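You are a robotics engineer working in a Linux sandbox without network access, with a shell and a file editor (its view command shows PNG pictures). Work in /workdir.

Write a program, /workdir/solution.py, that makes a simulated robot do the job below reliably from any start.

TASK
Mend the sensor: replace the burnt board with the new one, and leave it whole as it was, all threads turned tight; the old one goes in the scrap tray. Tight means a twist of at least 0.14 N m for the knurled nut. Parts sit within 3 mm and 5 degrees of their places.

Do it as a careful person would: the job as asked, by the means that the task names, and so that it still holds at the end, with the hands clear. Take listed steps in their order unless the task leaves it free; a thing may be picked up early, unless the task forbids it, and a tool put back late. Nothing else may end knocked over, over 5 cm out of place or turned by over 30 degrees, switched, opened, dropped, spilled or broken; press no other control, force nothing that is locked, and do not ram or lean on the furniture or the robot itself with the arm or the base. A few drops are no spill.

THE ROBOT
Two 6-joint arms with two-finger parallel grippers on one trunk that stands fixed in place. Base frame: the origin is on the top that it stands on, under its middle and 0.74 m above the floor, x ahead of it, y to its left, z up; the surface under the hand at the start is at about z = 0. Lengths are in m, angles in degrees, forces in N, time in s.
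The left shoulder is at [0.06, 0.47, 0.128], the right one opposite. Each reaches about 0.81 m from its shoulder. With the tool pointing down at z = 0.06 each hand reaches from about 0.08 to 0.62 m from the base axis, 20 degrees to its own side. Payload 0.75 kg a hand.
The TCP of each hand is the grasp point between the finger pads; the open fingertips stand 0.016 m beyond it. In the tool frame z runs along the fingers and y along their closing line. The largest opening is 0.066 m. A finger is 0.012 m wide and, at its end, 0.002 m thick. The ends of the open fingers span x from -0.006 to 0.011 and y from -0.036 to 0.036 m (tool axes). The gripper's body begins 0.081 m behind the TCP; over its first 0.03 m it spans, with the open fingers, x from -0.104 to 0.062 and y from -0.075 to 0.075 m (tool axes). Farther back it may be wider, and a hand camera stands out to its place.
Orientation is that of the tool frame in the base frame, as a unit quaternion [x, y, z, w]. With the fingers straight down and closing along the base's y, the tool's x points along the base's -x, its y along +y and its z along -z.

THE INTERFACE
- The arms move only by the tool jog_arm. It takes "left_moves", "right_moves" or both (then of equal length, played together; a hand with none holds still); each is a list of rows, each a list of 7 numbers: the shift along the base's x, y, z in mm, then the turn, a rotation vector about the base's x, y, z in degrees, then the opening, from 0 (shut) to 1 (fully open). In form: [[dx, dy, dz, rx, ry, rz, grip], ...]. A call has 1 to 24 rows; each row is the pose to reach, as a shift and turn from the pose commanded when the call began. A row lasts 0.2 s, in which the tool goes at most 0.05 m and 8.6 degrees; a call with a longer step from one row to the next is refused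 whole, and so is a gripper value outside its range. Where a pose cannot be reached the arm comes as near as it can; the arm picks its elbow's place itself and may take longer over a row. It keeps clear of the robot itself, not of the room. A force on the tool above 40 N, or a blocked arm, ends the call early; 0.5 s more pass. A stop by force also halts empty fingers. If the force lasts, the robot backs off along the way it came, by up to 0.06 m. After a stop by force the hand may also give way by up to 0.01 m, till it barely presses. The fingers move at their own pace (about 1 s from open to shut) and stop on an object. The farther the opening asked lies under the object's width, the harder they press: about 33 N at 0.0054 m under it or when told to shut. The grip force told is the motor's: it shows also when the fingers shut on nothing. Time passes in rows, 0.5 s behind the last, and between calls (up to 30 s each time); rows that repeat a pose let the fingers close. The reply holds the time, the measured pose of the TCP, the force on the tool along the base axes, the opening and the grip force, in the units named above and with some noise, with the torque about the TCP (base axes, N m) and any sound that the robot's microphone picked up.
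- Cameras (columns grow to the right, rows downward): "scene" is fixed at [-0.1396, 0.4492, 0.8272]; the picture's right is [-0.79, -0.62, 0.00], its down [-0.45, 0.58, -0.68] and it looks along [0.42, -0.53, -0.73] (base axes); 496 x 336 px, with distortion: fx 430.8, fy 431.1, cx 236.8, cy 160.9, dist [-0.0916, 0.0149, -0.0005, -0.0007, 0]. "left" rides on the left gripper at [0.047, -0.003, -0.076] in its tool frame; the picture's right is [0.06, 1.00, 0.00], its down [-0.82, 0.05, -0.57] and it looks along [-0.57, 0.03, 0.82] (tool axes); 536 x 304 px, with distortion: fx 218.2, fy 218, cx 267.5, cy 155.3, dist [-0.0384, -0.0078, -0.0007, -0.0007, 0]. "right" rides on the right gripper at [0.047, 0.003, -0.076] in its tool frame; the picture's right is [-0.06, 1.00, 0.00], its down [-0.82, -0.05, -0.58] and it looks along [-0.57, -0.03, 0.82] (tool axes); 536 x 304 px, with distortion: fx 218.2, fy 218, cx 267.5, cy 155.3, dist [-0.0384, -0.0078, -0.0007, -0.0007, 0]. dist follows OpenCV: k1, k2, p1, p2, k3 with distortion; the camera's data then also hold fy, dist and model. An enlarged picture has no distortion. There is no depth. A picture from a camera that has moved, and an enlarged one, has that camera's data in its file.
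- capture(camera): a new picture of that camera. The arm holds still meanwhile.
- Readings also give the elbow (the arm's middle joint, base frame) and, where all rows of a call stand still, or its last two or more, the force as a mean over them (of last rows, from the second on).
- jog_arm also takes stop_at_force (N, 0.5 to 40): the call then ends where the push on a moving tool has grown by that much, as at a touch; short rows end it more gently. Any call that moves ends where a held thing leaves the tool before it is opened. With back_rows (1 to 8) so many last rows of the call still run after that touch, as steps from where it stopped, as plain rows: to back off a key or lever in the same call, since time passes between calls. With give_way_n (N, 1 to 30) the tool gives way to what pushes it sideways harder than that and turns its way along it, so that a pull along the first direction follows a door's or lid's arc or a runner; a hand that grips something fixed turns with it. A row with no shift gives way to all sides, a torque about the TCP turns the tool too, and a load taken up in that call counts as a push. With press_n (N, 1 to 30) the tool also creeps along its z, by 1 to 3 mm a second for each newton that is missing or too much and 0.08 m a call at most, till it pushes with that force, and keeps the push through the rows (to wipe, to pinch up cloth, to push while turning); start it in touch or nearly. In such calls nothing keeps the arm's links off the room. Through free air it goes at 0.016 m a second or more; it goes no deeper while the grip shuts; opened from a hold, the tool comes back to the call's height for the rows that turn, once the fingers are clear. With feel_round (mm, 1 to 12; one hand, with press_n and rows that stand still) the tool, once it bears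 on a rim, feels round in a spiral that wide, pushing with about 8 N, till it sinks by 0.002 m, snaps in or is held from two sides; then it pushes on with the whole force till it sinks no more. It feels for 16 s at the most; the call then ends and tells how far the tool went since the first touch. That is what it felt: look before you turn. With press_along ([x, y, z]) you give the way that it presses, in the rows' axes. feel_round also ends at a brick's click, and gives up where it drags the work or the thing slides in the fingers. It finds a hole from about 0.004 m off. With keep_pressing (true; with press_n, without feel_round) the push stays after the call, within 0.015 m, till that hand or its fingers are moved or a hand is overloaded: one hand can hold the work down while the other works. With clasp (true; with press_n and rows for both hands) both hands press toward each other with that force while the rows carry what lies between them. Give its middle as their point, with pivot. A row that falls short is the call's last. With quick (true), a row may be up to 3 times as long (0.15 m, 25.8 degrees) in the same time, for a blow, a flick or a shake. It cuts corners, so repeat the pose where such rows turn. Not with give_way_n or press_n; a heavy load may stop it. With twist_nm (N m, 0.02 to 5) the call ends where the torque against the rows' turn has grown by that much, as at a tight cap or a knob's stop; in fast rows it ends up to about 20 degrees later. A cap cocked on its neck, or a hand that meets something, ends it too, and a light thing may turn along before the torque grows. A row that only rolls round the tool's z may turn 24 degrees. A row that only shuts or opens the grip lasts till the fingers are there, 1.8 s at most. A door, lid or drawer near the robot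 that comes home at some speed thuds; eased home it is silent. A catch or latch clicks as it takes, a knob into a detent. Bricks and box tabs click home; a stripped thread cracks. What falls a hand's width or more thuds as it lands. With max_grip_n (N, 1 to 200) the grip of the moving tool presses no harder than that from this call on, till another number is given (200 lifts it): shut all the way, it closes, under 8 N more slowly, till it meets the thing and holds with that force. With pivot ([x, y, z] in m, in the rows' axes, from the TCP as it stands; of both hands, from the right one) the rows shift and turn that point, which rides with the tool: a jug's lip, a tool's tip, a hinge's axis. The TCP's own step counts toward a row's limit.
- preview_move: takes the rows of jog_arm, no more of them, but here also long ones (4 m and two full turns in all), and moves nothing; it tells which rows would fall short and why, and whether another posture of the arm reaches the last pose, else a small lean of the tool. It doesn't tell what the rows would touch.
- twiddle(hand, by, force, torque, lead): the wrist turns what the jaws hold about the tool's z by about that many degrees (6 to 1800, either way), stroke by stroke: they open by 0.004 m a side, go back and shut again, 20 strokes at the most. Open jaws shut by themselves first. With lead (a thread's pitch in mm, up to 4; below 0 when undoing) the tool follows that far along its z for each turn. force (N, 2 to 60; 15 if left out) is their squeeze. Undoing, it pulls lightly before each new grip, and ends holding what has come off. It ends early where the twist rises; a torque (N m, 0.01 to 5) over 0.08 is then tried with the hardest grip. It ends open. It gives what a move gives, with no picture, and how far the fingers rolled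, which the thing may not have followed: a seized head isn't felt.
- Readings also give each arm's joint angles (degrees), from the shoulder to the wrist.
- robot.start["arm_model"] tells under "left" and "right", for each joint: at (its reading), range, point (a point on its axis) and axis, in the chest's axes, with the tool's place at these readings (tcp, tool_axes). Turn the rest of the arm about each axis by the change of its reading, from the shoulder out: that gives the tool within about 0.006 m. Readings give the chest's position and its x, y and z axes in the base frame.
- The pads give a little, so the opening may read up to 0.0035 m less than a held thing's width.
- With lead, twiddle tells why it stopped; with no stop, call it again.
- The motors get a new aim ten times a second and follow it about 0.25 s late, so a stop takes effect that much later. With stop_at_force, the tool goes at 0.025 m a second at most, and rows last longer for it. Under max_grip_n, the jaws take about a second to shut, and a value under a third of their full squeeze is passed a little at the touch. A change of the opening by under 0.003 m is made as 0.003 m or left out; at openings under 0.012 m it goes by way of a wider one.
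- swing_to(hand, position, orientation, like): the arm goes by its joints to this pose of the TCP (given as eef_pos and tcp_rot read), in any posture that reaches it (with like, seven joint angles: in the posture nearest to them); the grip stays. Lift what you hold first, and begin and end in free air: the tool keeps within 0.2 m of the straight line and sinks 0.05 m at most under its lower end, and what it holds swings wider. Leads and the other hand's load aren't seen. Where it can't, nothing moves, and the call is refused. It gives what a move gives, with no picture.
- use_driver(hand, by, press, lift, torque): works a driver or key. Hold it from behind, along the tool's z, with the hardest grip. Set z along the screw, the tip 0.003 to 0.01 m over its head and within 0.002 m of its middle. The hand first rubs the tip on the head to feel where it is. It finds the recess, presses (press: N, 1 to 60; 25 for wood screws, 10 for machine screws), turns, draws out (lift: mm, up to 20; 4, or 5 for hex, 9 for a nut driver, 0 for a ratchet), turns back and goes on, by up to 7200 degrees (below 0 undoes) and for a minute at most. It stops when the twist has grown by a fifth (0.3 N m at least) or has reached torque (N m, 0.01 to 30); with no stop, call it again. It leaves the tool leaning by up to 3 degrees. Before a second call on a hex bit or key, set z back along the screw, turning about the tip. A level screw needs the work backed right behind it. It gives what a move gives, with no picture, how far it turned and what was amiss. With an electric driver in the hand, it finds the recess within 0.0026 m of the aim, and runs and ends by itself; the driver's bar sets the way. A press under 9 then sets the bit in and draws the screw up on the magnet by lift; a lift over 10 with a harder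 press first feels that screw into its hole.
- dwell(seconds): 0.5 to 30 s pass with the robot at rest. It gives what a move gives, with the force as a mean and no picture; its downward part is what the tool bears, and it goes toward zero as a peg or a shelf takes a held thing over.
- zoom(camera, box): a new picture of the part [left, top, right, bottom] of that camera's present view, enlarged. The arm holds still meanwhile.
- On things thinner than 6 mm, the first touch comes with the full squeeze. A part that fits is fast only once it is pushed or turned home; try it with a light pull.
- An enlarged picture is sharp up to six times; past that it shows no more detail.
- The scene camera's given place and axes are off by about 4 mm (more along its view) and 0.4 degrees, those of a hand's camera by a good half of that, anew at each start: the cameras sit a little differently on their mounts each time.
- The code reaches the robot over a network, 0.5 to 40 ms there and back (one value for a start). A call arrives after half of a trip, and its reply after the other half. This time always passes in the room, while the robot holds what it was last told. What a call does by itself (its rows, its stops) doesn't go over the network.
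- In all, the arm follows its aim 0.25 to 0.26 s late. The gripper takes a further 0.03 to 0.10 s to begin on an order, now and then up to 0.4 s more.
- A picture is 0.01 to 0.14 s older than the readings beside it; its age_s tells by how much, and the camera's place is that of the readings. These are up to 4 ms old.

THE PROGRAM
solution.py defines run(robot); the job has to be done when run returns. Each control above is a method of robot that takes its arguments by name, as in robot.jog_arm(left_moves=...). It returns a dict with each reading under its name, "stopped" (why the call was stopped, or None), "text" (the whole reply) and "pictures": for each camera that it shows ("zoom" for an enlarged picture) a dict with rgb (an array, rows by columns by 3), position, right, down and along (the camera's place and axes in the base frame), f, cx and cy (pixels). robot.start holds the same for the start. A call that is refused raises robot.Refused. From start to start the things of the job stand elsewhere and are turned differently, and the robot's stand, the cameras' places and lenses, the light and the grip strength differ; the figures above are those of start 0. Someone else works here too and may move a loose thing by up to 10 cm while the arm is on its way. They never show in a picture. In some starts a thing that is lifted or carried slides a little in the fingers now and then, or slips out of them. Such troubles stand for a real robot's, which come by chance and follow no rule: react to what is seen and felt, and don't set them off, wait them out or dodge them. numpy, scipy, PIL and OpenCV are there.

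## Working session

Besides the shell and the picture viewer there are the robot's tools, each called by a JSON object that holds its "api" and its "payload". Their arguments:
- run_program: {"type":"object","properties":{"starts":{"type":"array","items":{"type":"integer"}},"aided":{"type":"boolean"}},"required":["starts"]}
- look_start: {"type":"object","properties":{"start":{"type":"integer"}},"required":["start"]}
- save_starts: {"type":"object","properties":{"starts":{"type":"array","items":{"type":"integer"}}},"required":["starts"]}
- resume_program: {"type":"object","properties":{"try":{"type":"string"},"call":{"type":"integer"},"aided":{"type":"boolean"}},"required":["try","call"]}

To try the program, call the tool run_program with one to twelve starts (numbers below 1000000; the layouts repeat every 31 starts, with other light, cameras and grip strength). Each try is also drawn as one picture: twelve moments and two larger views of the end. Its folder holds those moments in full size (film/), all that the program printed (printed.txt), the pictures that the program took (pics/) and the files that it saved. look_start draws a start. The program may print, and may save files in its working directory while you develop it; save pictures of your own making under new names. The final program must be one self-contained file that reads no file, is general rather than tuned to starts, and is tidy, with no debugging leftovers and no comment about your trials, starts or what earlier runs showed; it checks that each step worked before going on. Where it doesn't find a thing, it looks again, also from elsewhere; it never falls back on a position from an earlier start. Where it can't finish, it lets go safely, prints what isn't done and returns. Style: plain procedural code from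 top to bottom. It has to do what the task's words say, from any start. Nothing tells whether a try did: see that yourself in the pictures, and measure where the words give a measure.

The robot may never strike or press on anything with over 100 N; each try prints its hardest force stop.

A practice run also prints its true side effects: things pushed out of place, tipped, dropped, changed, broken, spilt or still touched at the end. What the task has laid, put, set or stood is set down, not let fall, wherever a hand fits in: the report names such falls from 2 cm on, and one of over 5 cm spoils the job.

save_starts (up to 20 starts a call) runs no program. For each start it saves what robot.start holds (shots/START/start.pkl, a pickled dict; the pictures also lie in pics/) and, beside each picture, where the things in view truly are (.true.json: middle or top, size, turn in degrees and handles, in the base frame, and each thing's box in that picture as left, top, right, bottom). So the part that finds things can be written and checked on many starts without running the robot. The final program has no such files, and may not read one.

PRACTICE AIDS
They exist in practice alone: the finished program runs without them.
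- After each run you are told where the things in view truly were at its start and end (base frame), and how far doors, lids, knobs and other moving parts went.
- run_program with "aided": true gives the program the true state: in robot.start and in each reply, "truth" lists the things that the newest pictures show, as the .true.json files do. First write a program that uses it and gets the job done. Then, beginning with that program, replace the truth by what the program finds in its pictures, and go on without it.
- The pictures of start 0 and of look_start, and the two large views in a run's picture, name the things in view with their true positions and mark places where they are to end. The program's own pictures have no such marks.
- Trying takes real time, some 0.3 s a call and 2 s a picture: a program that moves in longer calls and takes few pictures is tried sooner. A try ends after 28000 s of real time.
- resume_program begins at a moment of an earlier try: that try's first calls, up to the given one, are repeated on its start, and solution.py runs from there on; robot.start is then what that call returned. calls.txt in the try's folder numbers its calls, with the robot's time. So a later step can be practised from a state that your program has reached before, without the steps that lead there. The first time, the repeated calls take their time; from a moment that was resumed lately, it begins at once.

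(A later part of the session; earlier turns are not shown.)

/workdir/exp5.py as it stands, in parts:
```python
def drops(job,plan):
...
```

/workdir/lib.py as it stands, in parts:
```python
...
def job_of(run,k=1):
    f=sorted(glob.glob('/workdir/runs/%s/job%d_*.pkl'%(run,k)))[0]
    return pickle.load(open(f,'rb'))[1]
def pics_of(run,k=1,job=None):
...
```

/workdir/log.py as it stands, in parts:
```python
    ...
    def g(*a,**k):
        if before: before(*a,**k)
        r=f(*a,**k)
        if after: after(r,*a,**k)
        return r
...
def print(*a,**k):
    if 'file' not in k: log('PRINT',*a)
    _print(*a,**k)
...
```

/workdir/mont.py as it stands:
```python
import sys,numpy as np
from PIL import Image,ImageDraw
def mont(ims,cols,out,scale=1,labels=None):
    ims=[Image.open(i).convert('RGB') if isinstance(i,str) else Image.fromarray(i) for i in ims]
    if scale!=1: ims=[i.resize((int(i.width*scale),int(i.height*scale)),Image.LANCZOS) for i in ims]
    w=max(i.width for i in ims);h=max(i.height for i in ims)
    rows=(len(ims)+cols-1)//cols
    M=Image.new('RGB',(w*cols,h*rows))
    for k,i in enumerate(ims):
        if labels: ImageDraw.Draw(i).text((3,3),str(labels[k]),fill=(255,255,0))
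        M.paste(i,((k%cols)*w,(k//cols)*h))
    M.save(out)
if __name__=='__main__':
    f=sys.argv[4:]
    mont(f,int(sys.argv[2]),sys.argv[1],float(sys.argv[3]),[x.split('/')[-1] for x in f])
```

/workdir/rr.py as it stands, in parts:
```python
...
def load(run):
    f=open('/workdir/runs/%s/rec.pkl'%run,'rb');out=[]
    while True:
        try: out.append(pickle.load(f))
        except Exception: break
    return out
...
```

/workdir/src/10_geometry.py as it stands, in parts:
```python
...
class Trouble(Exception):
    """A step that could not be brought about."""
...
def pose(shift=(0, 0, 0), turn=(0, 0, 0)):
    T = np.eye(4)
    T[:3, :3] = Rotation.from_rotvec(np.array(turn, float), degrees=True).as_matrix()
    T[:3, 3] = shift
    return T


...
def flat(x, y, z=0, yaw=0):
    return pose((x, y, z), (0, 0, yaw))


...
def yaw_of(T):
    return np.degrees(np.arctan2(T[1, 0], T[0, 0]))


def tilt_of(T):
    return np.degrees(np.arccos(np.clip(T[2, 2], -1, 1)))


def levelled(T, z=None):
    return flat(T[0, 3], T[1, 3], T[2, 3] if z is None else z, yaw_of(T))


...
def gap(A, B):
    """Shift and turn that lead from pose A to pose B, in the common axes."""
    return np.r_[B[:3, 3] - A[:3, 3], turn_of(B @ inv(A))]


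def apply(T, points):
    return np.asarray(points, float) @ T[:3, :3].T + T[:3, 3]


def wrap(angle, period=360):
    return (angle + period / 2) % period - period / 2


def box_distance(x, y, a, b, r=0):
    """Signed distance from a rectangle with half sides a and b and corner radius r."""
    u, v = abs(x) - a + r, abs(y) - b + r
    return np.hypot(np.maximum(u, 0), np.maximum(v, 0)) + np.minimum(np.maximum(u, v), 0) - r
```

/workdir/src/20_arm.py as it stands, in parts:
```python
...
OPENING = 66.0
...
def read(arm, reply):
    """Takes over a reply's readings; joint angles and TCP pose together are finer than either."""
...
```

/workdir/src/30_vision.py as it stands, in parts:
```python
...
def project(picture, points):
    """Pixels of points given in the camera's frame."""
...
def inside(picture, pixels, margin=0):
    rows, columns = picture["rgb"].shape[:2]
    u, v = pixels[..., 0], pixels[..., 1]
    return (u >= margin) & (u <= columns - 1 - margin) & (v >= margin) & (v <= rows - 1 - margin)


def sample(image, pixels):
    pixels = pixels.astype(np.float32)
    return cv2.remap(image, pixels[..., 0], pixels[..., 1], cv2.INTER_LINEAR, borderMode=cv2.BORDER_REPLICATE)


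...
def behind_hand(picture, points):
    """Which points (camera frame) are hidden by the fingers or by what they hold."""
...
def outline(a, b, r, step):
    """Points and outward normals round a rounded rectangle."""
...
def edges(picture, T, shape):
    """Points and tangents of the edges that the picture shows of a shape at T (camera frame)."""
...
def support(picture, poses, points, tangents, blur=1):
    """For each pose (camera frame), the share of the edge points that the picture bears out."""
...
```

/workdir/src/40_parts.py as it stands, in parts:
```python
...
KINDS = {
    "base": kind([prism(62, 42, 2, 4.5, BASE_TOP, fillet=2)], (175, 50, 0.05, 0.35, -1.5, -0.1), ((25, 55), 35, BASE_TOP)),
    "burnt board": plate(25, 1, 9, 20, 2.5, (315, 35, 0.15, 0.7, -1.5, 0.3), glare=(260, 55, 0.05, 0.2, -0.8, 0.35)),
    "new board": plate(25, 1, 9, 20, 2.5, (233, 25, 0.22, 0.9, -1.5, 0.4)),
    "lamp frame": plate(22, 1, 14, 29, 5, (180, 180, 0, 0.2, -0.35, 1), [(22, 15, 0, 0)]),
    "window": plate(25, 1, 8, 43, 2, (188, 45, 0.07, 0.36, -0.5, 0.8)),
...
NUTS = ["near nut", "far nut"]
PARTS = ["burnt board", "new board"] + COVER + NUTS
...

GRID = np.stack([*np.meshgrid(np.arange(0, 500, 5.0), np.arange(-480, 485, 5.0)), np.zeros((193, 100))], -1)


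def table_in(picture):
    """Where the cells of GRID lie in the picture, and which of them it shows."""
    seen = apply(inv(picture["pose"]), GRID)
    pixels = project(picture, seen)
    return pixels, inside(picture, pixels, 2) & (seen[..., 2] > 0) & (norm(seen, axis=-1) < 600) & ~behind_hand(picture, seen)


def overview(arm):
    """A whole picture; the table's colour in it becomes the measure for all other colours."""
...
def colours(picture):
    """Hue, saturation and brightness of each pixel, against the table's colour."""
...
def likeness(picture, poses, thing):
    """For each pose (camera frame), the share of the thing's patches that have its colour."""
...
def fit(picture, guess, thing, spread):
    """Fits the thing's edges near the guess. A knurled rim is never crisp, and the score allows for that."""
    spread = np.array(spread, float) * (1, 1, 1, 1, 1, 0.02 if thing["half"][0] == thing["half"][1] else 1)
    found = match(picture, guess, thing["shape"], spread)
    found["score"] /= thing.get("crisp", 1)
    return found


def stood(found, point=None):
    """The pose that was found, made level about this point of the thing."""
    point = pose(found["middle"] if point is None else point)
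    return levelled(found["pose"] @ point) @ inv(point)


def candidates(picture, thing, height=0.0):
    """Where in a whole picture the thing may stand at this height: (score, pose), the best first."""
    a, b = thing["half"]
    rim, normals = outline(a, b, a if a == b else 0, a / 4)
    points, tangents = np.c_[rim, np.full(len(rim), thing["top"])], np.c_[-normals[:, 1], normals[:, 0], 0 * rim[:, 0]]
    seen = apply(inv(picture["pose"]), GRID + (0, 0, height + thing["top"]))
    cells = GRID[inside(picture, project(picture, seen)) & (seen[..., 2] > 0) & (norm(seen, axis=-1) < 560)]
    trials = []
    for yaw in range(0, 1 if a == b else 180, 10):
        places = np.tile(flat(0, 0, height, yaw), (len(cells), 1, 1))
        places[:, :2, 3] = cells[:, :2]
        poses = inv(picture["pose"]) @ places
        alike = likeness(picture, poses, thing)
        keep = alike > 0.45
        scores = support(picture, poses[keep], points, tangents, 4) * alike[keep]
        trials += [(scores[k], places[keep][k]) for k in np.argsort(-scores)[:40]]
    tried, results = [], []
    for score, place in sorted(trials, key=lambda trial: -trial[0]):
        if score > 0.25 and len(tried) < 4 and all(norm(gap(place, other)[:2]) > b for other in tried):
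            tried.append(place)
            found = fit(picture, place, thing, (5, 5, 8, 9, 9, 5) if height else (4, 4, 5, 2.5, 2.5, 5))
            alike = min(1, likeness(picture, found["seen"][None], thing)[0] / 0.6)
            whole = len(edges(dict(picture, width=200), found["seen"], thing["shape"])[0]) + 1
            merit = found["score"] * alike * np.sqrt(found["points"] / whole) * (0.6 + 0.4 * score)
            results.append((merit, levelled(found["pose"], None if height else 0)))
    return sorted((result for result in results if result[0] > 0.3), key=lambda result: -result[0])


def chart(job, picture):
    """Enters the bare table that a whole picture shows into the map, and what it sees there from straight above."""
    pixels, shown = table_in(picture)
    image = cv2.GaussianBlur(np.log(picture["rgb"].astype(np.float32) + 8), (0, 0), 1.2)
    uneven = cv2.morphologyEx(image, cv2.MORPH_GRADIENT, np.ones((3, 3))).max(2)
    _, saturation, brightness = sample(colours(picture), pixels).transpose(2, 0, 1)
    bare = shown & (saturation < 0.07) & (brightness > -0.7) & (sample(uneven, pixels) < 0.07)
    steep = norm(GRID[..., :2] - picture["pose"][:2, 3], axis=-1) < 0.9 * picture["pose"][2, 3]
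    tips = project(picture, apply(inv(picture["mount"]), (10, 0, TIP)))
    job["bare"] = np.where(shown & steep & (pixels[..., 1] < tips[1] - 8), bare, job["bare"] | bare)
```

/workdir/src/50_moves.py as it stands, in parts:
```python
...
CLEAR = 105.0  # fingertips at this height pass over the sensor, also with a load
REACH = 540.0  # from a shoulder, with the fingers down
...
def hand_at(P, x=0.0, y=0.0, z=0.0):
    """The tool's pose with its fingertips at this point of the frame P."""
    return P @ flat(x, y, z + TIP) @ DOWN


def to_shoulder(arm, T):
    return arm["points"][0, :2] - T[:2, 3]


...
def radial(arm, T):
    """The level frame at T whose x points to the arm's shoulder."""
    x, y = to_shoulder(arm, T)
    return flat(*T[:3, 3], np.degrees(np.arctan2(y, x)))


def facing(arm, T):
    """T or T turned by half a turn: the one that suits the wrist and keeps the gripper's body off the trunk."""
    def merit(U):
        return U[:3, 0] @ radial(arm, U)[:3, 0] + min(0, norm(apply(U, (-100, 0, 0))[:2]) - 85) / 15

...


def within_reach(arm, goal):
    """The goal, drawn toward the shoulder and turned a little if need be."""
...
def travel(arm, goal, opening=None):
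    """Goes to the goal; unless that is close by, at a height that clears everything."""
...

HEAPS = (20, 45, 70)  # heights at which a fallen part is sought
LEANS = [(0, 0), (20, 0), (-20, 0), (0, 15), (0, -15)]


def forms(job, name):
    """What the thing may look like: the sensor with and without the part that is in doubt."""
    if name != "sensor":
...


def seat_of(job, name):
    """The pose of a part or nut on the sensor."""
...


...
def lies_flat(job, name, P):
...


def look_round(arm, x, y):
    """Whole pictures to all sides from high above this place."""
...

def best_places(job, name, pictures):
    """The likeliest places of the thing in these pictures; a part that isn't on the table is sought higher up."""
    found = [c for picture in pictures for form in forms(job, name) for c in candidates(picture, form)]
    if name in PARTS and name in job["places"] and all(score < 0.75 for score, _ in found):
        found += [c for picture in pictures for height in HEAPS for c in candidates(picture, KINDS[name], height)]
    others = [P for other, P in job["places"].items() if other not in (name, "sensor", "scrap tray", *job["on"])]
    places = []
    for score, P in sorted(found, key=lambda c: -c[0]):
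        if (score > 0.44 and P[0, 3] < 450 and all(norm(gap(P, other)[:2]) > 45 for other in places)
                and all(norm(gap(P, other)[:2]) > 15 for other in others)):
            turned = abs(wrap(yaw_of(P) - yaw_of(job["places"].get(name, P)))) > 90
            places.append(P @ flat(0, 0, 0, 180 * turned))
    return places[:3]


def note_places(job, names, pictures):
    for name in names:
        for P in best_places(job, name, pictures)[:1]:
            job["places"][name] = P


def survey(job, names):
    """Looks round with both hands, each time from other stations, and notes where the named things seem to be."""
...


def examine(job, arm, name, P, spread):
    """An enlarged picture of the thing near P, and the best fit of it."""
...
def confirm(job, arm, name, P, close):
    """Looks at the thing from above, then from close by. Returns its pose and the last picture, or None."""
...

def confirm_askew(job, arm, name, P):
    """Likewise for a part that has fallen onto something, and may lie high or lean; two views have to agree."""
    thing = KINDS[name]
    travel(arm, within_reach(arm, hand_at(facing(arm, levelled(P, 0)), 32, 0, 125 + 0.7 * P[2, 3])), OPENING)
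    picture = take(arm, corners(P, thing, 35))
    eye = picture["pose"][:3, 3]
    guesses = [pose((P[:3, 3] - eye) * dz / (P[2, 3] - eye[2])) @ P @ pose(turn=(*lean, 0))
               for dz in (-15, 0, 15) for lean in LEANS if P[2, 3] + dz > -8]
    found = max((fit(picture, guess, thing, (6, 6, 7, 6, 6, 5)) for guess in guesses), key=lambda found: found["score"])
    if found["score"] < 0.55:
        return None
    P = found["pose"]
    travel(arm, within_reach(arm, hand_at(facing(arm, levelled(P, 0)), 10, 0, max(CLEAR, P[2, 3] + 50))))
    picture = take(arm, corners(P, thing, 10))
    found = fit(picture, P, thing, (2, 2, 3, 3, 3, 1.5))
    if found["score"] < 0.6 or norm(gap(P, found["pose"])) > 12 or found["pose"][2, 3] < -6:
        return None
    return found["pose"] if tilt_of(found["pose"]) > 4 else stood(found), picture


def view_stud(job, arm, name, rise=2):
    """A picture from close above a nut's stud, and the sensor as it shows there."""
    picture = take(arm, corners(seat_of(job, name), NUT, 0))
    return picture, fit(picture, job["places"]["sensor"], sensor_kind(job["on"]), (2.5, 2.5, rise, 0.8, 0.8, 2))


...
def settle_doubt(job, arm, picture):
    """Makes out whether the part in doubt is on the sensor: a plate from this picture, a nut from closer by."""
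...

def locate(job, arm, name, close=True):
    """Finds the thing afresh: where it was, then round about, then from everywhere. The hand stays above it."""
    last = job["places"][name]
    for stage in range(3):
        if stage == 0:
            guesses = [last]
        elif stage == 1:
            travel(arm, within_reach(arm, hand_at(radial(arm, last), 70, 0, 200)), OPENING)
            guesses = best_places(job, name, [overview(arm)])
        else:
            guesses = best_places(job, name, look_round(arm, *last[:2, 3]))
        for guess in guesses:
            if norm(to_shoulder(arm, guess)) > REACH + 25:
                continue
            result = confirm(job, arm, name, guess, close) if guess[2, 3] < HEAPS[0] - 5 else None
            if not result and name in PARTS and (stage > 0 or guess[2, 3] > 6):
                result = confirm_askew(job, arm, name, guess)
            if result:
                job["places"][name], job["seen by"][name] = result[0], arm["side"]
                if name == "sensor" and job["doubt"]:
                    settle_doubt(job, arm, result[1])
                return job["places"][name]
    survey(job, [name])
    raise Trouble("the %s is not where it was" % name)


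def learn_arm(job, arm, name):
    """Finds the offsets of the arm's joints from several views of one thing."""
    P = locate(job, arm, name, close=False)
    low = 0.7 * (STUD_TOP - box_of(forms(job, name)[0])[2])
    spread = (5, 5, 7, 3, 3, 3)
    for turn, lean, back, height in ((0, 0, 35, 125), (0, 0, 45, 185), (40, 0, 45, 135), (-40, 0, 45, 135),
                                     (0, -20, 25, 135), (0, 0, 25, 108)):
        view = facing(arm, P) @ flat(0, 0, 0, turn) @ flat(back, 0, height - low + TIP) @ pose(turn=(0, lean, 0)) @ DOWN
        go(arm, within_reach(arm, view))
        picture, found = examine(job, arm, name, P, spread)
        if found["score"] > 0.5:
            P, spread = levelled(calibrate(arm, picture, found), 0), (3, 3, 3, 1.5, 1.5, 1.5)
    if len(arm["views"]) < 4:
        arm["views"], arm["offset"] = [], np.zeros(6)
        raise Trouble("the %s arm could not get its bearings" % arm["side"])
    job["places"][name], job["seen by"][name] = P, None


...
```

View /workdir/m.png

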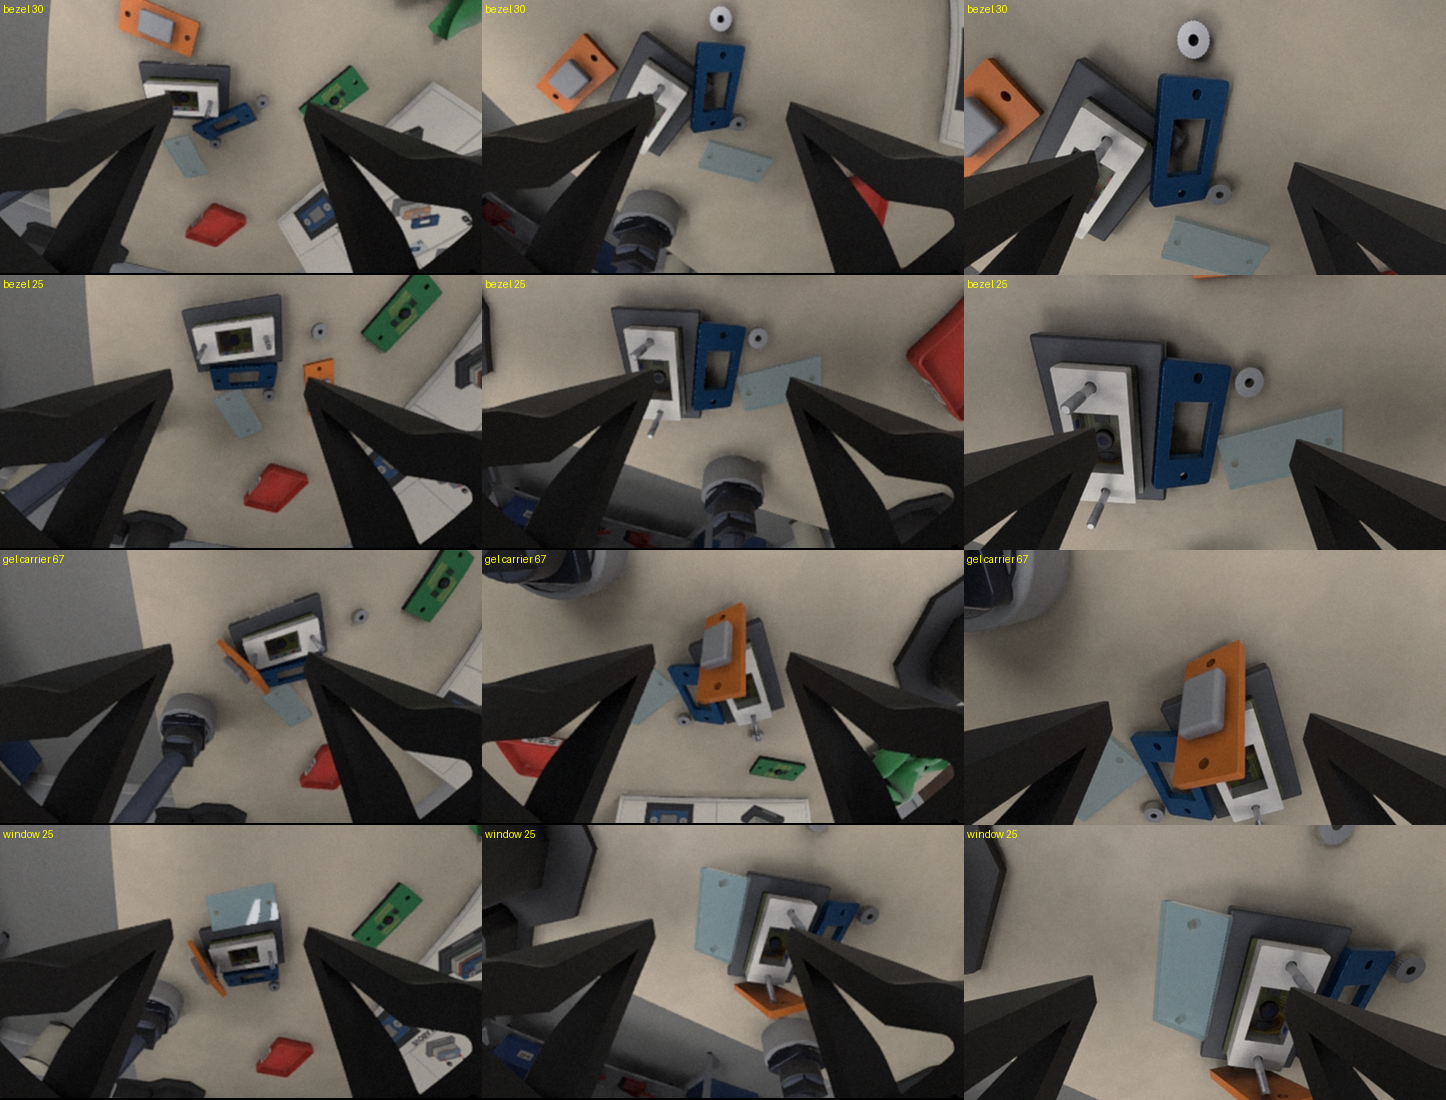

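```bash
cd /workdir && python3 - <<'E'
s=open('src/40_parts.py').read()
a=s.index('def candidates(');b=s.index('def chart(')
s=s[:a]+'''def candidates(picture, thing, fell_at=None):
    """Where in a whole picture the thing may be: (score, pose), the best first.
    It is taken to stand on the table or, if it fell, to lie near that place in any of the ways of ASKEW."""
    a, b = thing["half"]
    rim, normals = outline(a, b, a if a == b else 0, a / 4)
    points, tangents = np.c_[rim, np.full(len(rim), thing["top"])], np.c_[-normals[:, 1], normals[:, 0], 0 * rim[:, 0]]
    seen = apply(inv(picture["pose"]), GRID + (0, 0, thing["top"]))
    shown = inside(picture, project(picture, seen)) & (seen[..., 2] > 0) & (norm(seen, axis=-1) < 560)
    askew = fell_at is not None
    cells = GRID[shown & (norm(GRID[..., :2] - fell_at[:2, 3], axis=-1) < 140) if askew else shown]
    trials = []
    for height, roll_, pitch in ASKEW if askew else [(0, 0, 0)]:
        for yaw in range(0, 1 if a == b and not askew else 180, 10):
            places = np.tile(flat(0, 0, height, yaw) @ pose(turn=(roll_, pitch, 0)), (len(cells), 1, 1))
            places[:, :2, 3] = cells[:, :2]
            poses = inv(picture["pose"]) @ places
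            alike = likeness(picture, poses, thing)
            keep = alike > 0.45
            scores = support(picture, poses[keep], points, tangents, 4) * alike[keep]
            trials += [(scores[k], places[keep][k]) for k in np.argsort(-scores)[:40]]
    tried, results = [], []
    for score, place in sorted(trials, key=lambda trial: -trial[0]):
        new = all(norm(gap(place, other)[:5] * (1, 1, 1, 2, 2)) > b for other in tried)
        if score > 0.25 and new and len(tried) < (12 if askew else 4):
            tried.append(place)
            found = fit(picture, place, thing, (4, 4, 8, 6, 6, 5) if askew else (4, 4, 5, 2.5, 2.5, 5))
            alike = min(1, likeness(picture, found["seen"][None], thing)[0] / 0.6)
            whole = len(edges(dict(picture, width=200), found["seen"], thing["shape"])[0]) + 1
            merit = found["score"] * alike * np.sqrt(found["points"] / whole) * (0.6 + 0.4 * score)
            results.append((merit, found["pose"] if askew else levelled(found["pose"], 0)))
    return sorted((result for result in results if result[0] > 0.3), key=lambda result: -result[0])


'''+s[b:]
s=s.replace('''np.zeros((193, 100))], -1)
''','''np.zeros((193, 100))], -1)
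ASKEW = [(15, 0, 0), (40, 0, 0), (65, 0, 0)] + [(height, sign * roll_, sign * pitch) for sign in (1, -1) for height, roll_, pitch
                                               in ((12, 25, 0), (25, 42, 0), (10, 0, 12), (28, 0, 32), (65, 0, 20))]
''')
open('src/40_parts.py','w').write(s)
E
cat > t14.py <<'E'
from lib import *
import sys,time
D=[d for r in sys.argv[1:] for d in pickle.load(open('runs/%s/drops.pkl'%r,'rb'))]
for d in D:
    t=d['truth'];print('==',d['name'],[round(1000*c) for c in t['centre']],t['yaw'],t['tilt']);th=KINDS[d['name']]
    for key in('far','whole'):
        t0=time.time();C=candidates(d[key],th,d['places'][d['name']])
        print(key,'%.1fs'%(time.time()-t0),[('%.2f'%s,apply(P,(0,0,th['top']/2)).round().tolist(),round(tilt_of(P))) for s,P in C[:4]])
        if C:
            f=fit(d['near'],C[0][1],th,(5,5,7,5,5,4));g=fit(d['second'],f['pose'],th,(2,2,3,3,3,1.5))
            print('     near %.2f'%f['score'],apply(f['pose'],(0,0,th['top']/2)).round(),round(tilt_of(f['pose'])),'second %.2f'%g['score'],gap(f['pose'],g['pose']).round(1),'like',likeness(d['second'],g['seen'][None],th))
E
python3 t14.py 027_start17 028_start17
```

```text
== gel carrier [68, 233, 10] -172.0 0
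far 4.8s [('0.75', [66.0, 231.0, 8.0], 3), ('0.73', [66.0, 231.0, 7.0], 2), ('0.71', [66.0, 230.0, 6.0], 1), ('0.69', [68.0, 232.0, 11.0], 17)]
     near 0.85 [ 66. 231.   5.] 0 second 0.87 [-0.3 -0.  -0.3 -0.3  0.   0. ] like [1.]
whole 4.4s [('0.68', [67.0, 231.0, 6.0], 1), ('0.67', [67.0, 231.0, 6.0], 7), ('0.66', [67.0, 231.0, 6.0], 5), ('0.63', [66.0, 231.0, 5.0], 1)]
     near 0.85 [ 66. 231.   5.] 0 second 0.87 [-0.3  0.  -0.3 -0.2  0.   0. ] like [1.]
== bezel [205, 153, 16] -124.0 30
far 3.7s [('0.61', [205.0, 149.0, 14.0], 30), ('0.58', [204.0, 151.0, 18.0], 30), ('0.39', [202.0, 151.0, 14.0], 21), ('0.39', [202.0, 151.0, 15.0], 21)]
     near 0.79 [204. 151.  15.] 29 second 0.81 [-0.1 -0.1 -0.2 -0.3 -0.1  0.1] like [1.]
whole 4.6s [('0.70', [204.0, 151.0, 14.0], 29), ('0.67', [204.0, 151.0, 15.0], 30), ('0.65', [204.0, 151.0, 15.0], 28), ('0.65', [203.0, 150.0, 13.0], 28)]
     near 0.79 [204. 151.  15.] 29 second 0.81 [-0.1 -0.1 -0.2 -0.3 -0.1  0.1] like [1.]
== near nut [137, -4, 7] 93.0 180
far 10.4s [('0.87', [135.0, 0.0, 16.0], 5), ('0.80', [135.0, -3.0, 10.0], 16), ('0.79', [136.0, 0.0, 16.0], 24), ('0.79', [135.0, 1.0, 15.0], 10)]
     near 0.90 [136.  -5.  13.] 16 second 0.87 [-0.1 -0.4 -0.4  0.2 -0.1  0. ] like [1.]
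whole 7.6s [('0.82', [135.0, -3.0, 12.0], 6), ('0.80', [136.0, -2.0, 19.0], 25), ('0.74', [136.0, -4.0, 8.0], 17), ('0.71', [135.0, -2.0, 14.0], 14)]
     near 0.90 [136.  -6.  13.] 17 second 0.85 [ 0.   0.   0.1  1.3 -0.4  0.1] like [1.]
== window [217, 71, 4] -130.0 180
far 6.9s [('0.78', [131.0, 169.0, 43.0], 13), ('0.76', [131.0, 169.0, 41.0], 12), ('0.75', [131.0, 168.0, 39.0], 11), ('0.73', [131.0, 168.0, 40.0], 12)]
     near 0.79 [134. 168.  44.] 20 second 0.61 [ 0.6 -0.6 -1.  -0.3 -0.3 -0.3] like [0.39]
whole 6.8s [('0.65', [112.0, 185.0, -5.0], 24), ('0.62', [125.0, 170.0, 29.0], 8), ('0.62', [127.0, 169.0, 32.0], 9), ('0.61', [116.0, 183.0, 1.0], 13)]
     near 0.71 [112. 188. -11.] 29 second 0.87 [ 0.1 -0.1 -0.2  4.   2.1 -0.1] like [0.56]
== bezel [163, 118, 16] -159.0 25
far 3.6s [('0.75', [162.0, 115.0, 16.0], 25), ('0.70', [161.0, 116.0, 17.0], 25), ('0.70', [162.0, 115.0, 16.0], 24), ('0.66', [162.0, 116.0, 16.0], 24)]
     near 0.81 [162. 116.  15.] 24 second 0.82 [ 0.   0.2  0.3  0.4 -0.2  0. ] like [1.]
whole 4.1s [('0.71', [161.0, 116.0, 14.0], 24), ('0.64', [161.0, 116.0, 13.0], 23), ('0.64', [161.0, 116.0, 14.0], 24), ('0.63', [162.0, 116.0, 15.0], 25)]
     near 0.81 [161. 116.  14.] 23 second 0.82 [ 0.3  0.3  1.   1.  -0.4  0. ] like [1.]
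== gel carrier [79, 138, 52] 177.0 67
far 2.6s [('0.51', [87.0, 126.0, 36.0], 69), ('0.34', [98.0, 117.0, 25.0], 66)]
     near 0.46 [ 88. 134.  31.] 78 second 0.54 [-1.  -0.6 -3.5 -3.9  3.5  2.7] like [0.25]
whole 6.2s [('0.34', [94.0, 143.0, 31.0], 11), ('0.34', [90.0, 141.0, 32.0], 47), ('0.30', [108.0, 139.0, 21.0], 2)]
     near 0.43 [ 99. 140.  23.] 12 second 0.33 [-2.7  1.3  2.7  1.4 -1.4  2.3] like [0.75]
== window [114, 231, 14] -154.0 25
far 7.0s [('0.69', [132.0, 169.0, 43.0], 8), ('0.66', [117.0, 181.0, 26.0], 62), ('0.65', [138.0, 159.0, 26.0], 4), ('0.64', [124.0, 180.0, 64.0], 14)]
     near 0.72 [132. 164.  35.] 10 second 0.75 [ 0.5  1.3  2.5  0.4 -0.7  0.1] like [0.62]
whole 7.5s [('0.61', [131.0, 163.0, 32.0], 10), ('0.61', [132.0, 165.0, 36.0], 10), ('0.60', [130.0, 161.0, 29.0], 12), ('0.57', [131.0, 162.0, 30.0], 11)]
     near 0.72 [132. 164.  35.] 10 second 0.75 [ 0.8  1.7  3.   1.4 -1.2  0.4] like [0.62]
```

```bash
cd /workdir && cat > t15.py <<'E'
from lib import *
import sys
TN={'acrylic window':'window','lamp frame':'lamp frame','sensor base':'base'}
for run in sorted(glob.glob('runs/022_*'))+['runs/021_start1','runs/021_start5']:
    run=run[5:]
    try: job=job_of(run,8)
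    except IndexError: continue
    first=int(glob.glob('runs/%s/job8_*'%run)[0].split('_')[-1][:-4])
    job,P=pics_of(run,8);out={}
    for k,p in P.items():
        if k<first or p['table'] is None or p['width']<60: continue
        for t in p['truth'] or []:
            name=TN.get(t['name'])
            if name in('window','lamp frame') and t['foot_top_z'][0]<0.003 and t['tilt']<2:
                T=inv(p['pose'])@flat(*job['places'][name][:2,3],0,yaw_of(job['places'][name])) if name in job['places'] else None
                if T is None or norm(job['places'][name][:2,3]-1000*np.array(t['centre'][:2]))>15: continue
                pts=apply(T,[(x,y,KINDS[name]['top']) for x in(-29,29) for y in(-10,10)]);px=project(p,pts);ok=inside(p,px,3)&~behind_hand(p,pts)&(pts[:,2]>0)
                if ok.sum()>=3 and k<first+80: out.setdefault(name,[]).append(np.median(sample(colours(p),px[None])[0][ok],0))
    print(run,*['%s n%d %s..%s'%(n,len(v),np.min(np.array(v)%(360,9,1e9)-(0,0,0),0)[:2].round(2),np.max(np.array(v)%(360,9,1e9),0)[:2].round(2))+' b%.2f..%.2f'%(min(x[2] for x in v),max(x[2] for x in v)) for n,v in sorted(out.items())])
E
python3 t15.py
```

```text
022_start0 lamp frame n4 [173.68   0.09]..[173.88   0.1 ] b0.32..0.49 window n2 [186.26   0.18]..[186.53   0.18] b0.01..0.09
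022_start13 lamp frame n2 [171.39   0.08]..[171.79   0.08] b0.29..0.29
022_start16 lamp frame n2 [174.07   0.2 ]..[175.05   0.2 ] b0.53..0.57 window n2 [183.11   0.27]..[184.     0.27] b0.37..0.40
022_start17 lamp frame n2 [169.68   0.07]..[170.18   0.08] b0.27..0.40 window n3 [185.62   0.16]..[187.07   0.17] b-0.07..-0.03
022_start2 window n2 [186.07   0.17]..[186.83   0.17] b-0.29..-0.28
022_start20 lamp frame n2 [193.77   0.16]..[195.95   0.18] b0.49..0.57 window n6 [194.55   0.27]..[195.54   0.27] b0.05..0.13
022_start22 lamp frame n4 [70.28  0.06]..[171.35   0.08] b-0.53..0.34 window n6 [184.79   0.08]..[262.54   0.18] b-0.40..-0.27
022_start23 lamp frame n2 [184.21   0.12]..[186.34   0.12] b0.24..0.27 window n2 [191.9    0.19]..[193.06   0.2 ] b-0.03..0.00
022_start25 lamp frame n2 [175.32   0.08]..[175.79   0.08] b0.35..0.38
022_start29 lamp frame n2 [167.83   0.1 ]..[168.48   0.11] b0.09..0.16 window n2 [183.71   0.17]..[184.09   0.18] b-0.10..-0.02
021_start1 lamp frame n2 [188.58   0.15]..[188.96   0.16] b0.35..0.36 window n2 [193.46   0.23]..[194.21   0.24] b0.00..0.03
021_start5 lamp frame n2 [172.44   0.09]..[174.66   0.09] b0.31..0.31 window n4 [185.56   0.16]..[186.66   0.16] b-0.10..-0.08
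```

```bash
cd /workdir && python3 - <<'E'
def sub(f,a,b):
    s=open('src/'+f).read();assert s.count(a)==1,(f,a,s.count(a));open('src/'+f,'w').write(s.replace(a,b))
s=open('src/40_parts.py').read()
a=s.index('def candidates(');b=s.index('def chart(')
s=s[:a]+'''def candidates(picture, thing, fell_at=None, possible=lambda P: True):
    """Where in a whole picture the thing may be: (score, pose), the best first.
    It is taken to stand on the table or, if it fell, to lie near that place in one of the ways of ASKEW."""
    a, b = thing["half"]
    rim, normals = outline(a, b, a if a == b else 0, a / 4)
    points, tangents = np.c_[rim, np.full(len(rim), thing["top"])], np.c_[-normals[:, 1], normals[:, 0], 0 * rim[:, 0]]
    seen = apply(inv(picture["pose"]), GRID + (0, 0, thing["top"]))
    shown = inside(picture, project(picture, seen)) & (seen[..., 2] > 0) & (norm(seen, axis=-1) < 560)
    ways, spread, count = [(0, 0, 0)], (4, 4, 5, 2.5, 2.5, 5), 4
    if fell_at is not None:
        shown &= norm(GRID[..., :2] - fell_at[:2, 3], axis=-1) < 170
        ways, spread, count = (ASKEW[:3], (4, 4, 8, 1, 1, 5), 6) if a == b else (ASKEW, (4, 4, 8, 6, 6, 5), 10)
    trials = []
    for height, *lean in ways:
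        for yaw in range(0, 1 if a == b else 180, 10):
            places = np.tile(flat(0, 0, height, yaw) @ pose(turn=(*lean, 0)), (shown.sum(), 1, 1))
            places[:, :2, 3] = GRID[shown][:, :2]
            poses = inv(picture["pose"]) @ places
            alike = likeness(picture, poses, thing)
            keep = np.flatnonzero(alike > 0.45)
            scores = support(picture, poses[keep], points, tangents, 4) * alike[keep]
            trials += [(scores[k], places[keep[k]]) for k in np.argsort(-scores)[:40] if scores[k] > 0.25]
    tried, results = [], []
    for score, place in sorted(trials, key=lambda trial: -trial[0]):
        if len(tried) < count and all(norm(place[:3, 2:] @ (120, 1) - other) > b for other in tried) and possible(place):
            tried.append(place[:3, 2:] @ (120, 1))
            found = fit(picture, place, thing, spread)
            alike = min(1, likeness(picture, found["seen"][None], thing)[0] / 0.6)
            whole = len(edges(dict(picture, width=200), found["seen"], thing["shape"])[0]) + 1
            merit = found["score"] * alike * np.sqrt(found["points"] / whole) * (0.6 + 0.4 * score)
            results.append((merit, levelled(found["pose"], 0) if fell_at is None else found["pose"]))
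    return sorted(((merit, P) for merit, P in results if merit > 0.3 and possible(P)), key=lambda result: -result[0])


'''+s[b:]
a=s.index('ASKEW = ');b=s.index('def table_in')
s=s[:a]+'''ASKEW = [(18, 0, 0), (42, 0, 0), (66, 0, 0), (12, 25, 0), (12, -25, 0), (25, 42, 0), (25, -42, 0), (10, 0, 12),
         (10, 0, -12), (28, 0, 32), (28, 0, -32), (65, 0, 20), (65, 0, -20)]  # height, lean sideways and lengthways


'''+s[b:]
open('src/40_parts.py','w').write(s)
sub('50_moves.py','''HEAPS = (20, 45, 70)  # heights at which a fallen part is sought
LEANS = [(0, 0), (20, 0), (-20, 0), (0, 15), (0, -15)]


''','')
s=open('src/50_moves.py').read()
a=s.index('def best_places(');b=s.index('def note_places(')
s=s[:a]+'''def fits_in(job, name, P):
    """Tells whether a part can be at P without reaching into the table, the sensor or another part."""
    (a, b), thick = KINDS[name]["half"], KINDS[name]["top"]
    points = apply(P, [(i * a, j * b, thick / 2) for i in (-0.85, -0.4, 0, 0.4, 0.85) for j in (-0.7, 0, 0.7)])
    for other in ["sensor"] + [part for part in PARTS if part in job["places"] and part not in (name, *job["on"])]:
        x, y, z = apply(inv(job["places"][other]), points).T
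        for block in job["blocks"] if other == "sensor" else KINDS[other]["shape"]:
            if np.any((box_distance(x - block["x"], y, block["a"], block["b"]) < 0) & (z < block["high"])):
                return False
    return points[:, 2].min() > -3


def distinct(job, name, found):
    """The best of these (score, pose) that lie apart, each turned the way nearest to the thing's last pose."""
    places = []
    for score, P in sorted(found, key=lambda c: -c[0]):
        if score > 0.44 and P[0, 3] < 450 and all(norm(gap(P, other)[:2]) > 45 for other in places):
            turned = abs(wrap(yaw_of(P) - yaw_of(job["places"].get(name, P)))) > 90
            places.append(P @ flat(0, 0, 0, 180 * turned))
    return places[:3]


def best_places(job, name, pictures):
    """The likeliest places of the thing on the table in these pictures."""
    others = [P for other, P in job["places"].items() if other not in (name, "sensor", "scrap tray", *job["on"])]
    found = [c for picture in pictures for form in forms(job, name) for c in candidates(picture, form)]
    return distinct(job, name, [c for c in found if all(norm(gap(c[1], other)[:2]) > 15 for other in others)])


'''+s[b:]
a=s.index('def confirm_askew(');b=s.index('def view_stud(')
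s=s[:a]+'''def confirm_askew(job, arm, name, P):
    """Likewise for a part that has fallen onto something, and may lie high or lean; two views have to agree."""
    lean = 0.2 if name in NUTS else 1
    for back, height, spread in ((40, 140, (5, 5, 7, 5 * lean, 5 * lean, 4)), (0, CLEAR, (2, 2, 3, 3 * lean, 3 * lean, 1.5))):
        frame_ = radial(arm, P) if name in NUTS else facing(arm, levelled(P))
        travel(arm, within_reach(arm, hand_at(frame_, back, 0, max(height - P[2, 3], height - 55))), OPENING)
        picture, found = examine(job, arm, name, P, spread)
        change, P = norm(gap(P, found["pose"])), found["pose"]
        if found["score"] < 0.6 or not fits_in(job, name, P):
            return None
    return (P if tilt_of(P) > 4 and name not in NUTS else stood(found), picture) if change < 8 else None


'''+s[b:]
a=s.index('def locate(');b=s.index('def learn_arm(')
s=s[:a]+'''def guesses(job, arm, name):
    """Places to look for the thing: where it was, then round about, then all round, and last on top of things."""
    last = job["places"][name]
    yield last
    travel(arm, within_reach(arm, hand_at(radial(arm, levelled(last, 0)), 70, 0, 200)), OPENING)
    pictures = [overview(arm)]
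    yield from best_places(job, name, pictures)
    pictures += look_round(arm, *last[:2, 3])
    yield from best_places(job, name, pictures[1:])
    if name in PARTS:
        yield from distinct(job, name, [c for picture in pictures for c in
                                        candidates(picture, KINDS[name], last, lambda P: fits_in(job, name, P))])


def locate(job, arm, name, close=True):
    """Finds the thing afresh; failing that, looks from everywhere for the next try. The hand stays above it."""
    for guess in guesses(job, arm, name):
        if norm(to_shoulder(arm, guess)) > REACH + 25:
            continue
        askew = name in PARTS and not lies_flat(job, name, guess)
        result = confirm_askew(job, arm, name, guess) if askew else confirm(job, arm, name, guess, close)
        if result:
            job["places"][name], job["seen by"][name] = result[0], arm["side"]
            if name == "sensor" and job["doubt"]:
                settle_doubt(job, arm, result[1])
            return job["places"][name]
    survey(job, [name])
    raise Trouble("the %s is not where it was" % name)


'''+s[b:]
s=s.replace('''    for other in ["sensor"] + [part for part in PARTS if part in job["places"] and part not in (name, *job["on"])]:
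        x, y, z = apply(inv(job["places"][other]), points).T
        for block in job["blocks"] if other == "sensor" else KINDS[other]["shape"]:
            if np.any((box_distance(x - block["x"], y, block["a"], block["b"]) < 0) & (z < block["high"])):
                return False
    return points[:, 2].min() > -3
''','''    others = [(job["places"]["sensor"], KINDS["base"])]
    for part in PARTS:
        if part != name and (part in job["on"] or part in job["places"]):
            others.append((seat_of(job, part) if part in job["on"] else job["places"][part], KINDS[part]))
    for T, thing in others:
        x, y, z = apply(inv(T), points).T
        if np.any((box_distance(x, y, *thing["half"]) < 0) & (z < thing["top"])):
            return False
    return points[:, 2].min() > -3
''')
open('src/50_moves.py','w').write(s)
E
cat > t14.py <<'E'
from lib import *
import sys,time
D=[d for r in sys.argv[1:] for d in pickle.load(open('runs/%s/drops.pkl'%r,'rb'))]
moved={}
for d in D:
    t=d['truth'];print('==',d['name'],[round(1000*c) for c in t['centre']],t['yaw'],t['tilt']);th=KINDS[d['name']];n=d['name']
    job=dict(places={k:v for k,v in d['places'].items() if k in('sensor','new board',n)},on=d['on'])
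    for key in('far','whole'):
        t0=time.time();C=candidates(d[key],th,d['places'][n],lambda P:fits_in(job,n,P))
        print(key,'%.1fs'%(time.time()-t0),[('%.2f'%s,apply(P,(0,0,th['top']/2)).round().tolist(),round(tilt_of(P))) for s,P in C[:4]])
        if C:
            l=0.2 if 'nut' in n else 1
            f=fit(d['near'],C[0][1],th,(5,5,7,5*l,5*l,4));g=fit(d['second'],f['pose'],th,(2,2,3,3*l,3*l,1.5))
            print('     near %.2f'%f['score'],apply(f['pose'],(0,0,th['top']/2)).round(),round(tilt_of(f['pose'])),'second %.2f'%g['score'],gap(f['pose'],g['pose']).round(1),'like',likeness(d['second'],g['seen'][None],th),fits_in(job,n,g['pose']))
E
python3 t14.py 027_start17 028_start17
```

```text
== gel carrier [68, 233, 10] -172.0 0
far 3.0s [('0.75', [66.0, 231.0, 8.0], 3), ('0.72', [66.0, 231.0, 8.0], 3), ('0.71', [66.0, 230.0, 6.0], 1), ('0.69', [68.0, 232.0, 11.0], 17)]
     near 0.85 [ 66. 231.   5.] 0 second 0.87 [-0.3 -0.  -0.3 -0.3  0.   0. ] like [1.] True
whole 3.2s [('0.68', [67.0, 231.0, 6.0], 1), ('0.67', [67.0, 231.0, 6.0], 7), ('0.66', [67.0, 231.0, 6.0], 5), ('0.63', [66.0, 231.0, 5.0], 1)]
     near 0.85 [ 66. 231.   5.] 0 second 0.87 [-0.3  0.  -0.3 -0.2  0.   0. ] like [1.] True
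== bezel [205, 153, 16] -124.0 30
far 2.8s [('0.61', [205.0, 149.0, 14.0], 30), ('0.54', [204.0, 151.0, 17.0], 30), ('0.51', [204.0, 152.0, 19.0], 31), ('0.50', [205.0, 149.0, 14.0], 30)]
     near 0.79 [204. 151.  15.] 29 second 0.81 [-0.1 -0.1 -0.2 -0.3 -0.1  0.1] like [1.] True
whole 2.9s [('0.70', [204.0, 151.0, 14.0], 29), ('0.67', [204.0, 151.0, 15.0], 30), ('0.63', [204.0, 150.0, 13.0], 28), ('0.56', [204.0, 151.0, 15.0], 30)]
     near 0.79 [204. 151.  15.] 29 second 0.81 [-0.1 -0.1 -0.2 -0.3 -0.1  0.1] like [1.] True
== near nut [137, -4, 7] 93.0 180
far 0.5s [('0.85', [135.0, 2.0, 19.0], 0), ('0.52', [136.0, 18.0, 48.0], 0), ('0.30', [137.0, 29.0, 72.0], 0)]
     near 0.81 [136.  -3.  14.] 0 second 0.65 [-0.2 -0.3  0.3  0.  -0.   0. ] like [1.] True
whole 0.5s [('0.79', [135.0, -2.0, 16.0], 0), ('0.57', [134.0, 5.0, 31.0], 0)]
     near 0.82 [136.  -4.  11.] 0 second 0.63 [-0.2 -0.   1.1  0.1  0.   0. ] like [1.] True
== window [217, 71, 4] -130.0 180
far 3.0s [('0.65', [128.0, 173.0, 53.0], 16), ('0.55', [129.0, 171.0, 53.0], 15)]
     near 0.79 [134. 168.  44.] 20 second 0.85 [ 0.2  0.1 -0.5  5.4  2.5 -0.1] like [0.39] False
whole 3.1s [('0.43', [150.0, 159.0, 66.0], 15), ('0.31', [152.0, 196.0, 52.0], 11)]
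     near 0.79 [142. 165.  53.] 7 second 0.78 [ 1.8 -3.3 -4.2  1.3  1.5 -0.2] like [0.39] True
== bezel [163, 118, 16] -159.0 25
far 3.0s [('0.75', [162.0, 115.0, 16.0], 25), ('0.69', [162.0, 116.0, 17.0], 25), ('0.66', [162.0, 116.0, 16.0], 24), ('0.63', [162.0, 115.0, 16.0], 24)]
     near 0.81 [162. 116.  15.] 24 second 0.82 [ 0.   0.2  0.3  0.4 -0.2  0. ] like [1.] True
whole 3.5s [('0.71', [161.0, 116.0, 14.0], 24), ('0.65', [161.0, 116.0, 14.0], 24), ('0.63', [162.0, 116.0, 15.0], 25), ('0.44', [169.0, 125.0, 40.0], 16)]
     near 0.81 [161. 116.  14.] 23 second 0.82 [ 0.3  0.3  1.   1.  -0.4  0. ] like [1.] True
== gel carrier [79, 138, 52] 177.0 67
far 3.1s [('0.52', [86.0, 129.0, 35.0], 69), ('0.45', [96.0, 118.0, 36.0], 69)]
     near 0.36 [ 92. 104.  37.] 71 second 0.40 [0.1 0.4 1.  0.2 4.7 1.1] like [0.] True
whole 2.1s [('0.50', [81.0, 139.0, 51.0], 67)]
     near 0.87 [ 81. 139.  51.] 67 second 0.84 [ 0.7 -0.1 -0.2 -0.1  0.1 -0. ] like [0.88] True
== window [114, 231, 14] -154.0 25
far 3.2s [('0.64', [124.0, 180.0, 64.0], 14), ('0.62', [124.0, 183.0, 67.0], 15), ('0.59', [128.0, 176.0, 50.0], 7), ('0.50', [112.0, 229.0, 17.0], 25)]
     near 0.65 [135. 175.  53.] 7 second 0.63 [-2.3 -1.3 -2.1  7.6  5.8  0.8] like [0.5] True
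whole 3.1s [('0.47', [114.0, 229.0, 15.0], 25), ('0.45', [139.0, 177.0, 61.0], 11), ('0.44', [114.0, 229.0, 16.0], 26), ('0.43', [138.0, 176.0, 59.0], 13)]
     near 0.76 [114. 229.  15.] 25 second 0.77 [-0.2  0.   0.1  0.  -0.3  0. ] like [1.] True
```

```bash
cd /workdir && ls && wc -l src/*.py && cat mk.sh mkx.sh
```

```text
__pycache__
a1.py
a10.py
a11.py
a12.py
a13.py
a14.py
a15.py
a2.py
a3.py
a4.py
a5.py
a6.py
a7.py
a8.py
a9.py
dev.py
e1.py
e2.py
e3.py
e4.py
e5.py
e6.py
e7.py
e8.py
e9.py
exp1.py
exp2.py
exp3.py
exp4.py
exp5.py
exp6.py
explib.py
kin.py
lib.py
log.py
m.png
mk.sh
mkx.sh
mont.py
old
pics
replay.py
rr.py
runs
shots
solution.py
src
start0
t1.py
t10.py
t11.py
t12.py
t13.py
t14.py
t15.py
t2.py
t3.py
t4.py
t5.py
t6.py
t7.py
t8.py
t9.py
tmp
tr.pkl
v1.py
v10.py
v11.py
v12.py
v13.py
v14.py
v2.py
v3.py
v4.py
v5.py
v6.py
v7.py
v8.py
v9.py
vis0.py
vis1.py
   76 src/10_geometry.py
  227 src/20_arm.py
  304 src/30_vision.py
  174 src/40_parts.py
  353 src/50_moves.py
  333 src/60_job.py
   18 src/90_run.py
 1485 total
#!/bin/bash
# usage: mk.sh [RESUME] [ONLY]
cd /workdir; (cat src/*.py dev.py; echo "RESUME=${1:-None};ONLY=${2:-None}"; cat log.py) > solution.py; python3 -m py_compile solution.py && echo ok
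#!/bin/bash
cd /workdir; (cat src/*.py dev.py; echo "RESUME=${2:-None};ONLY=None"; cat log.py $1) > solution.py; python3 -m py_compile solution.py && echo ok
```

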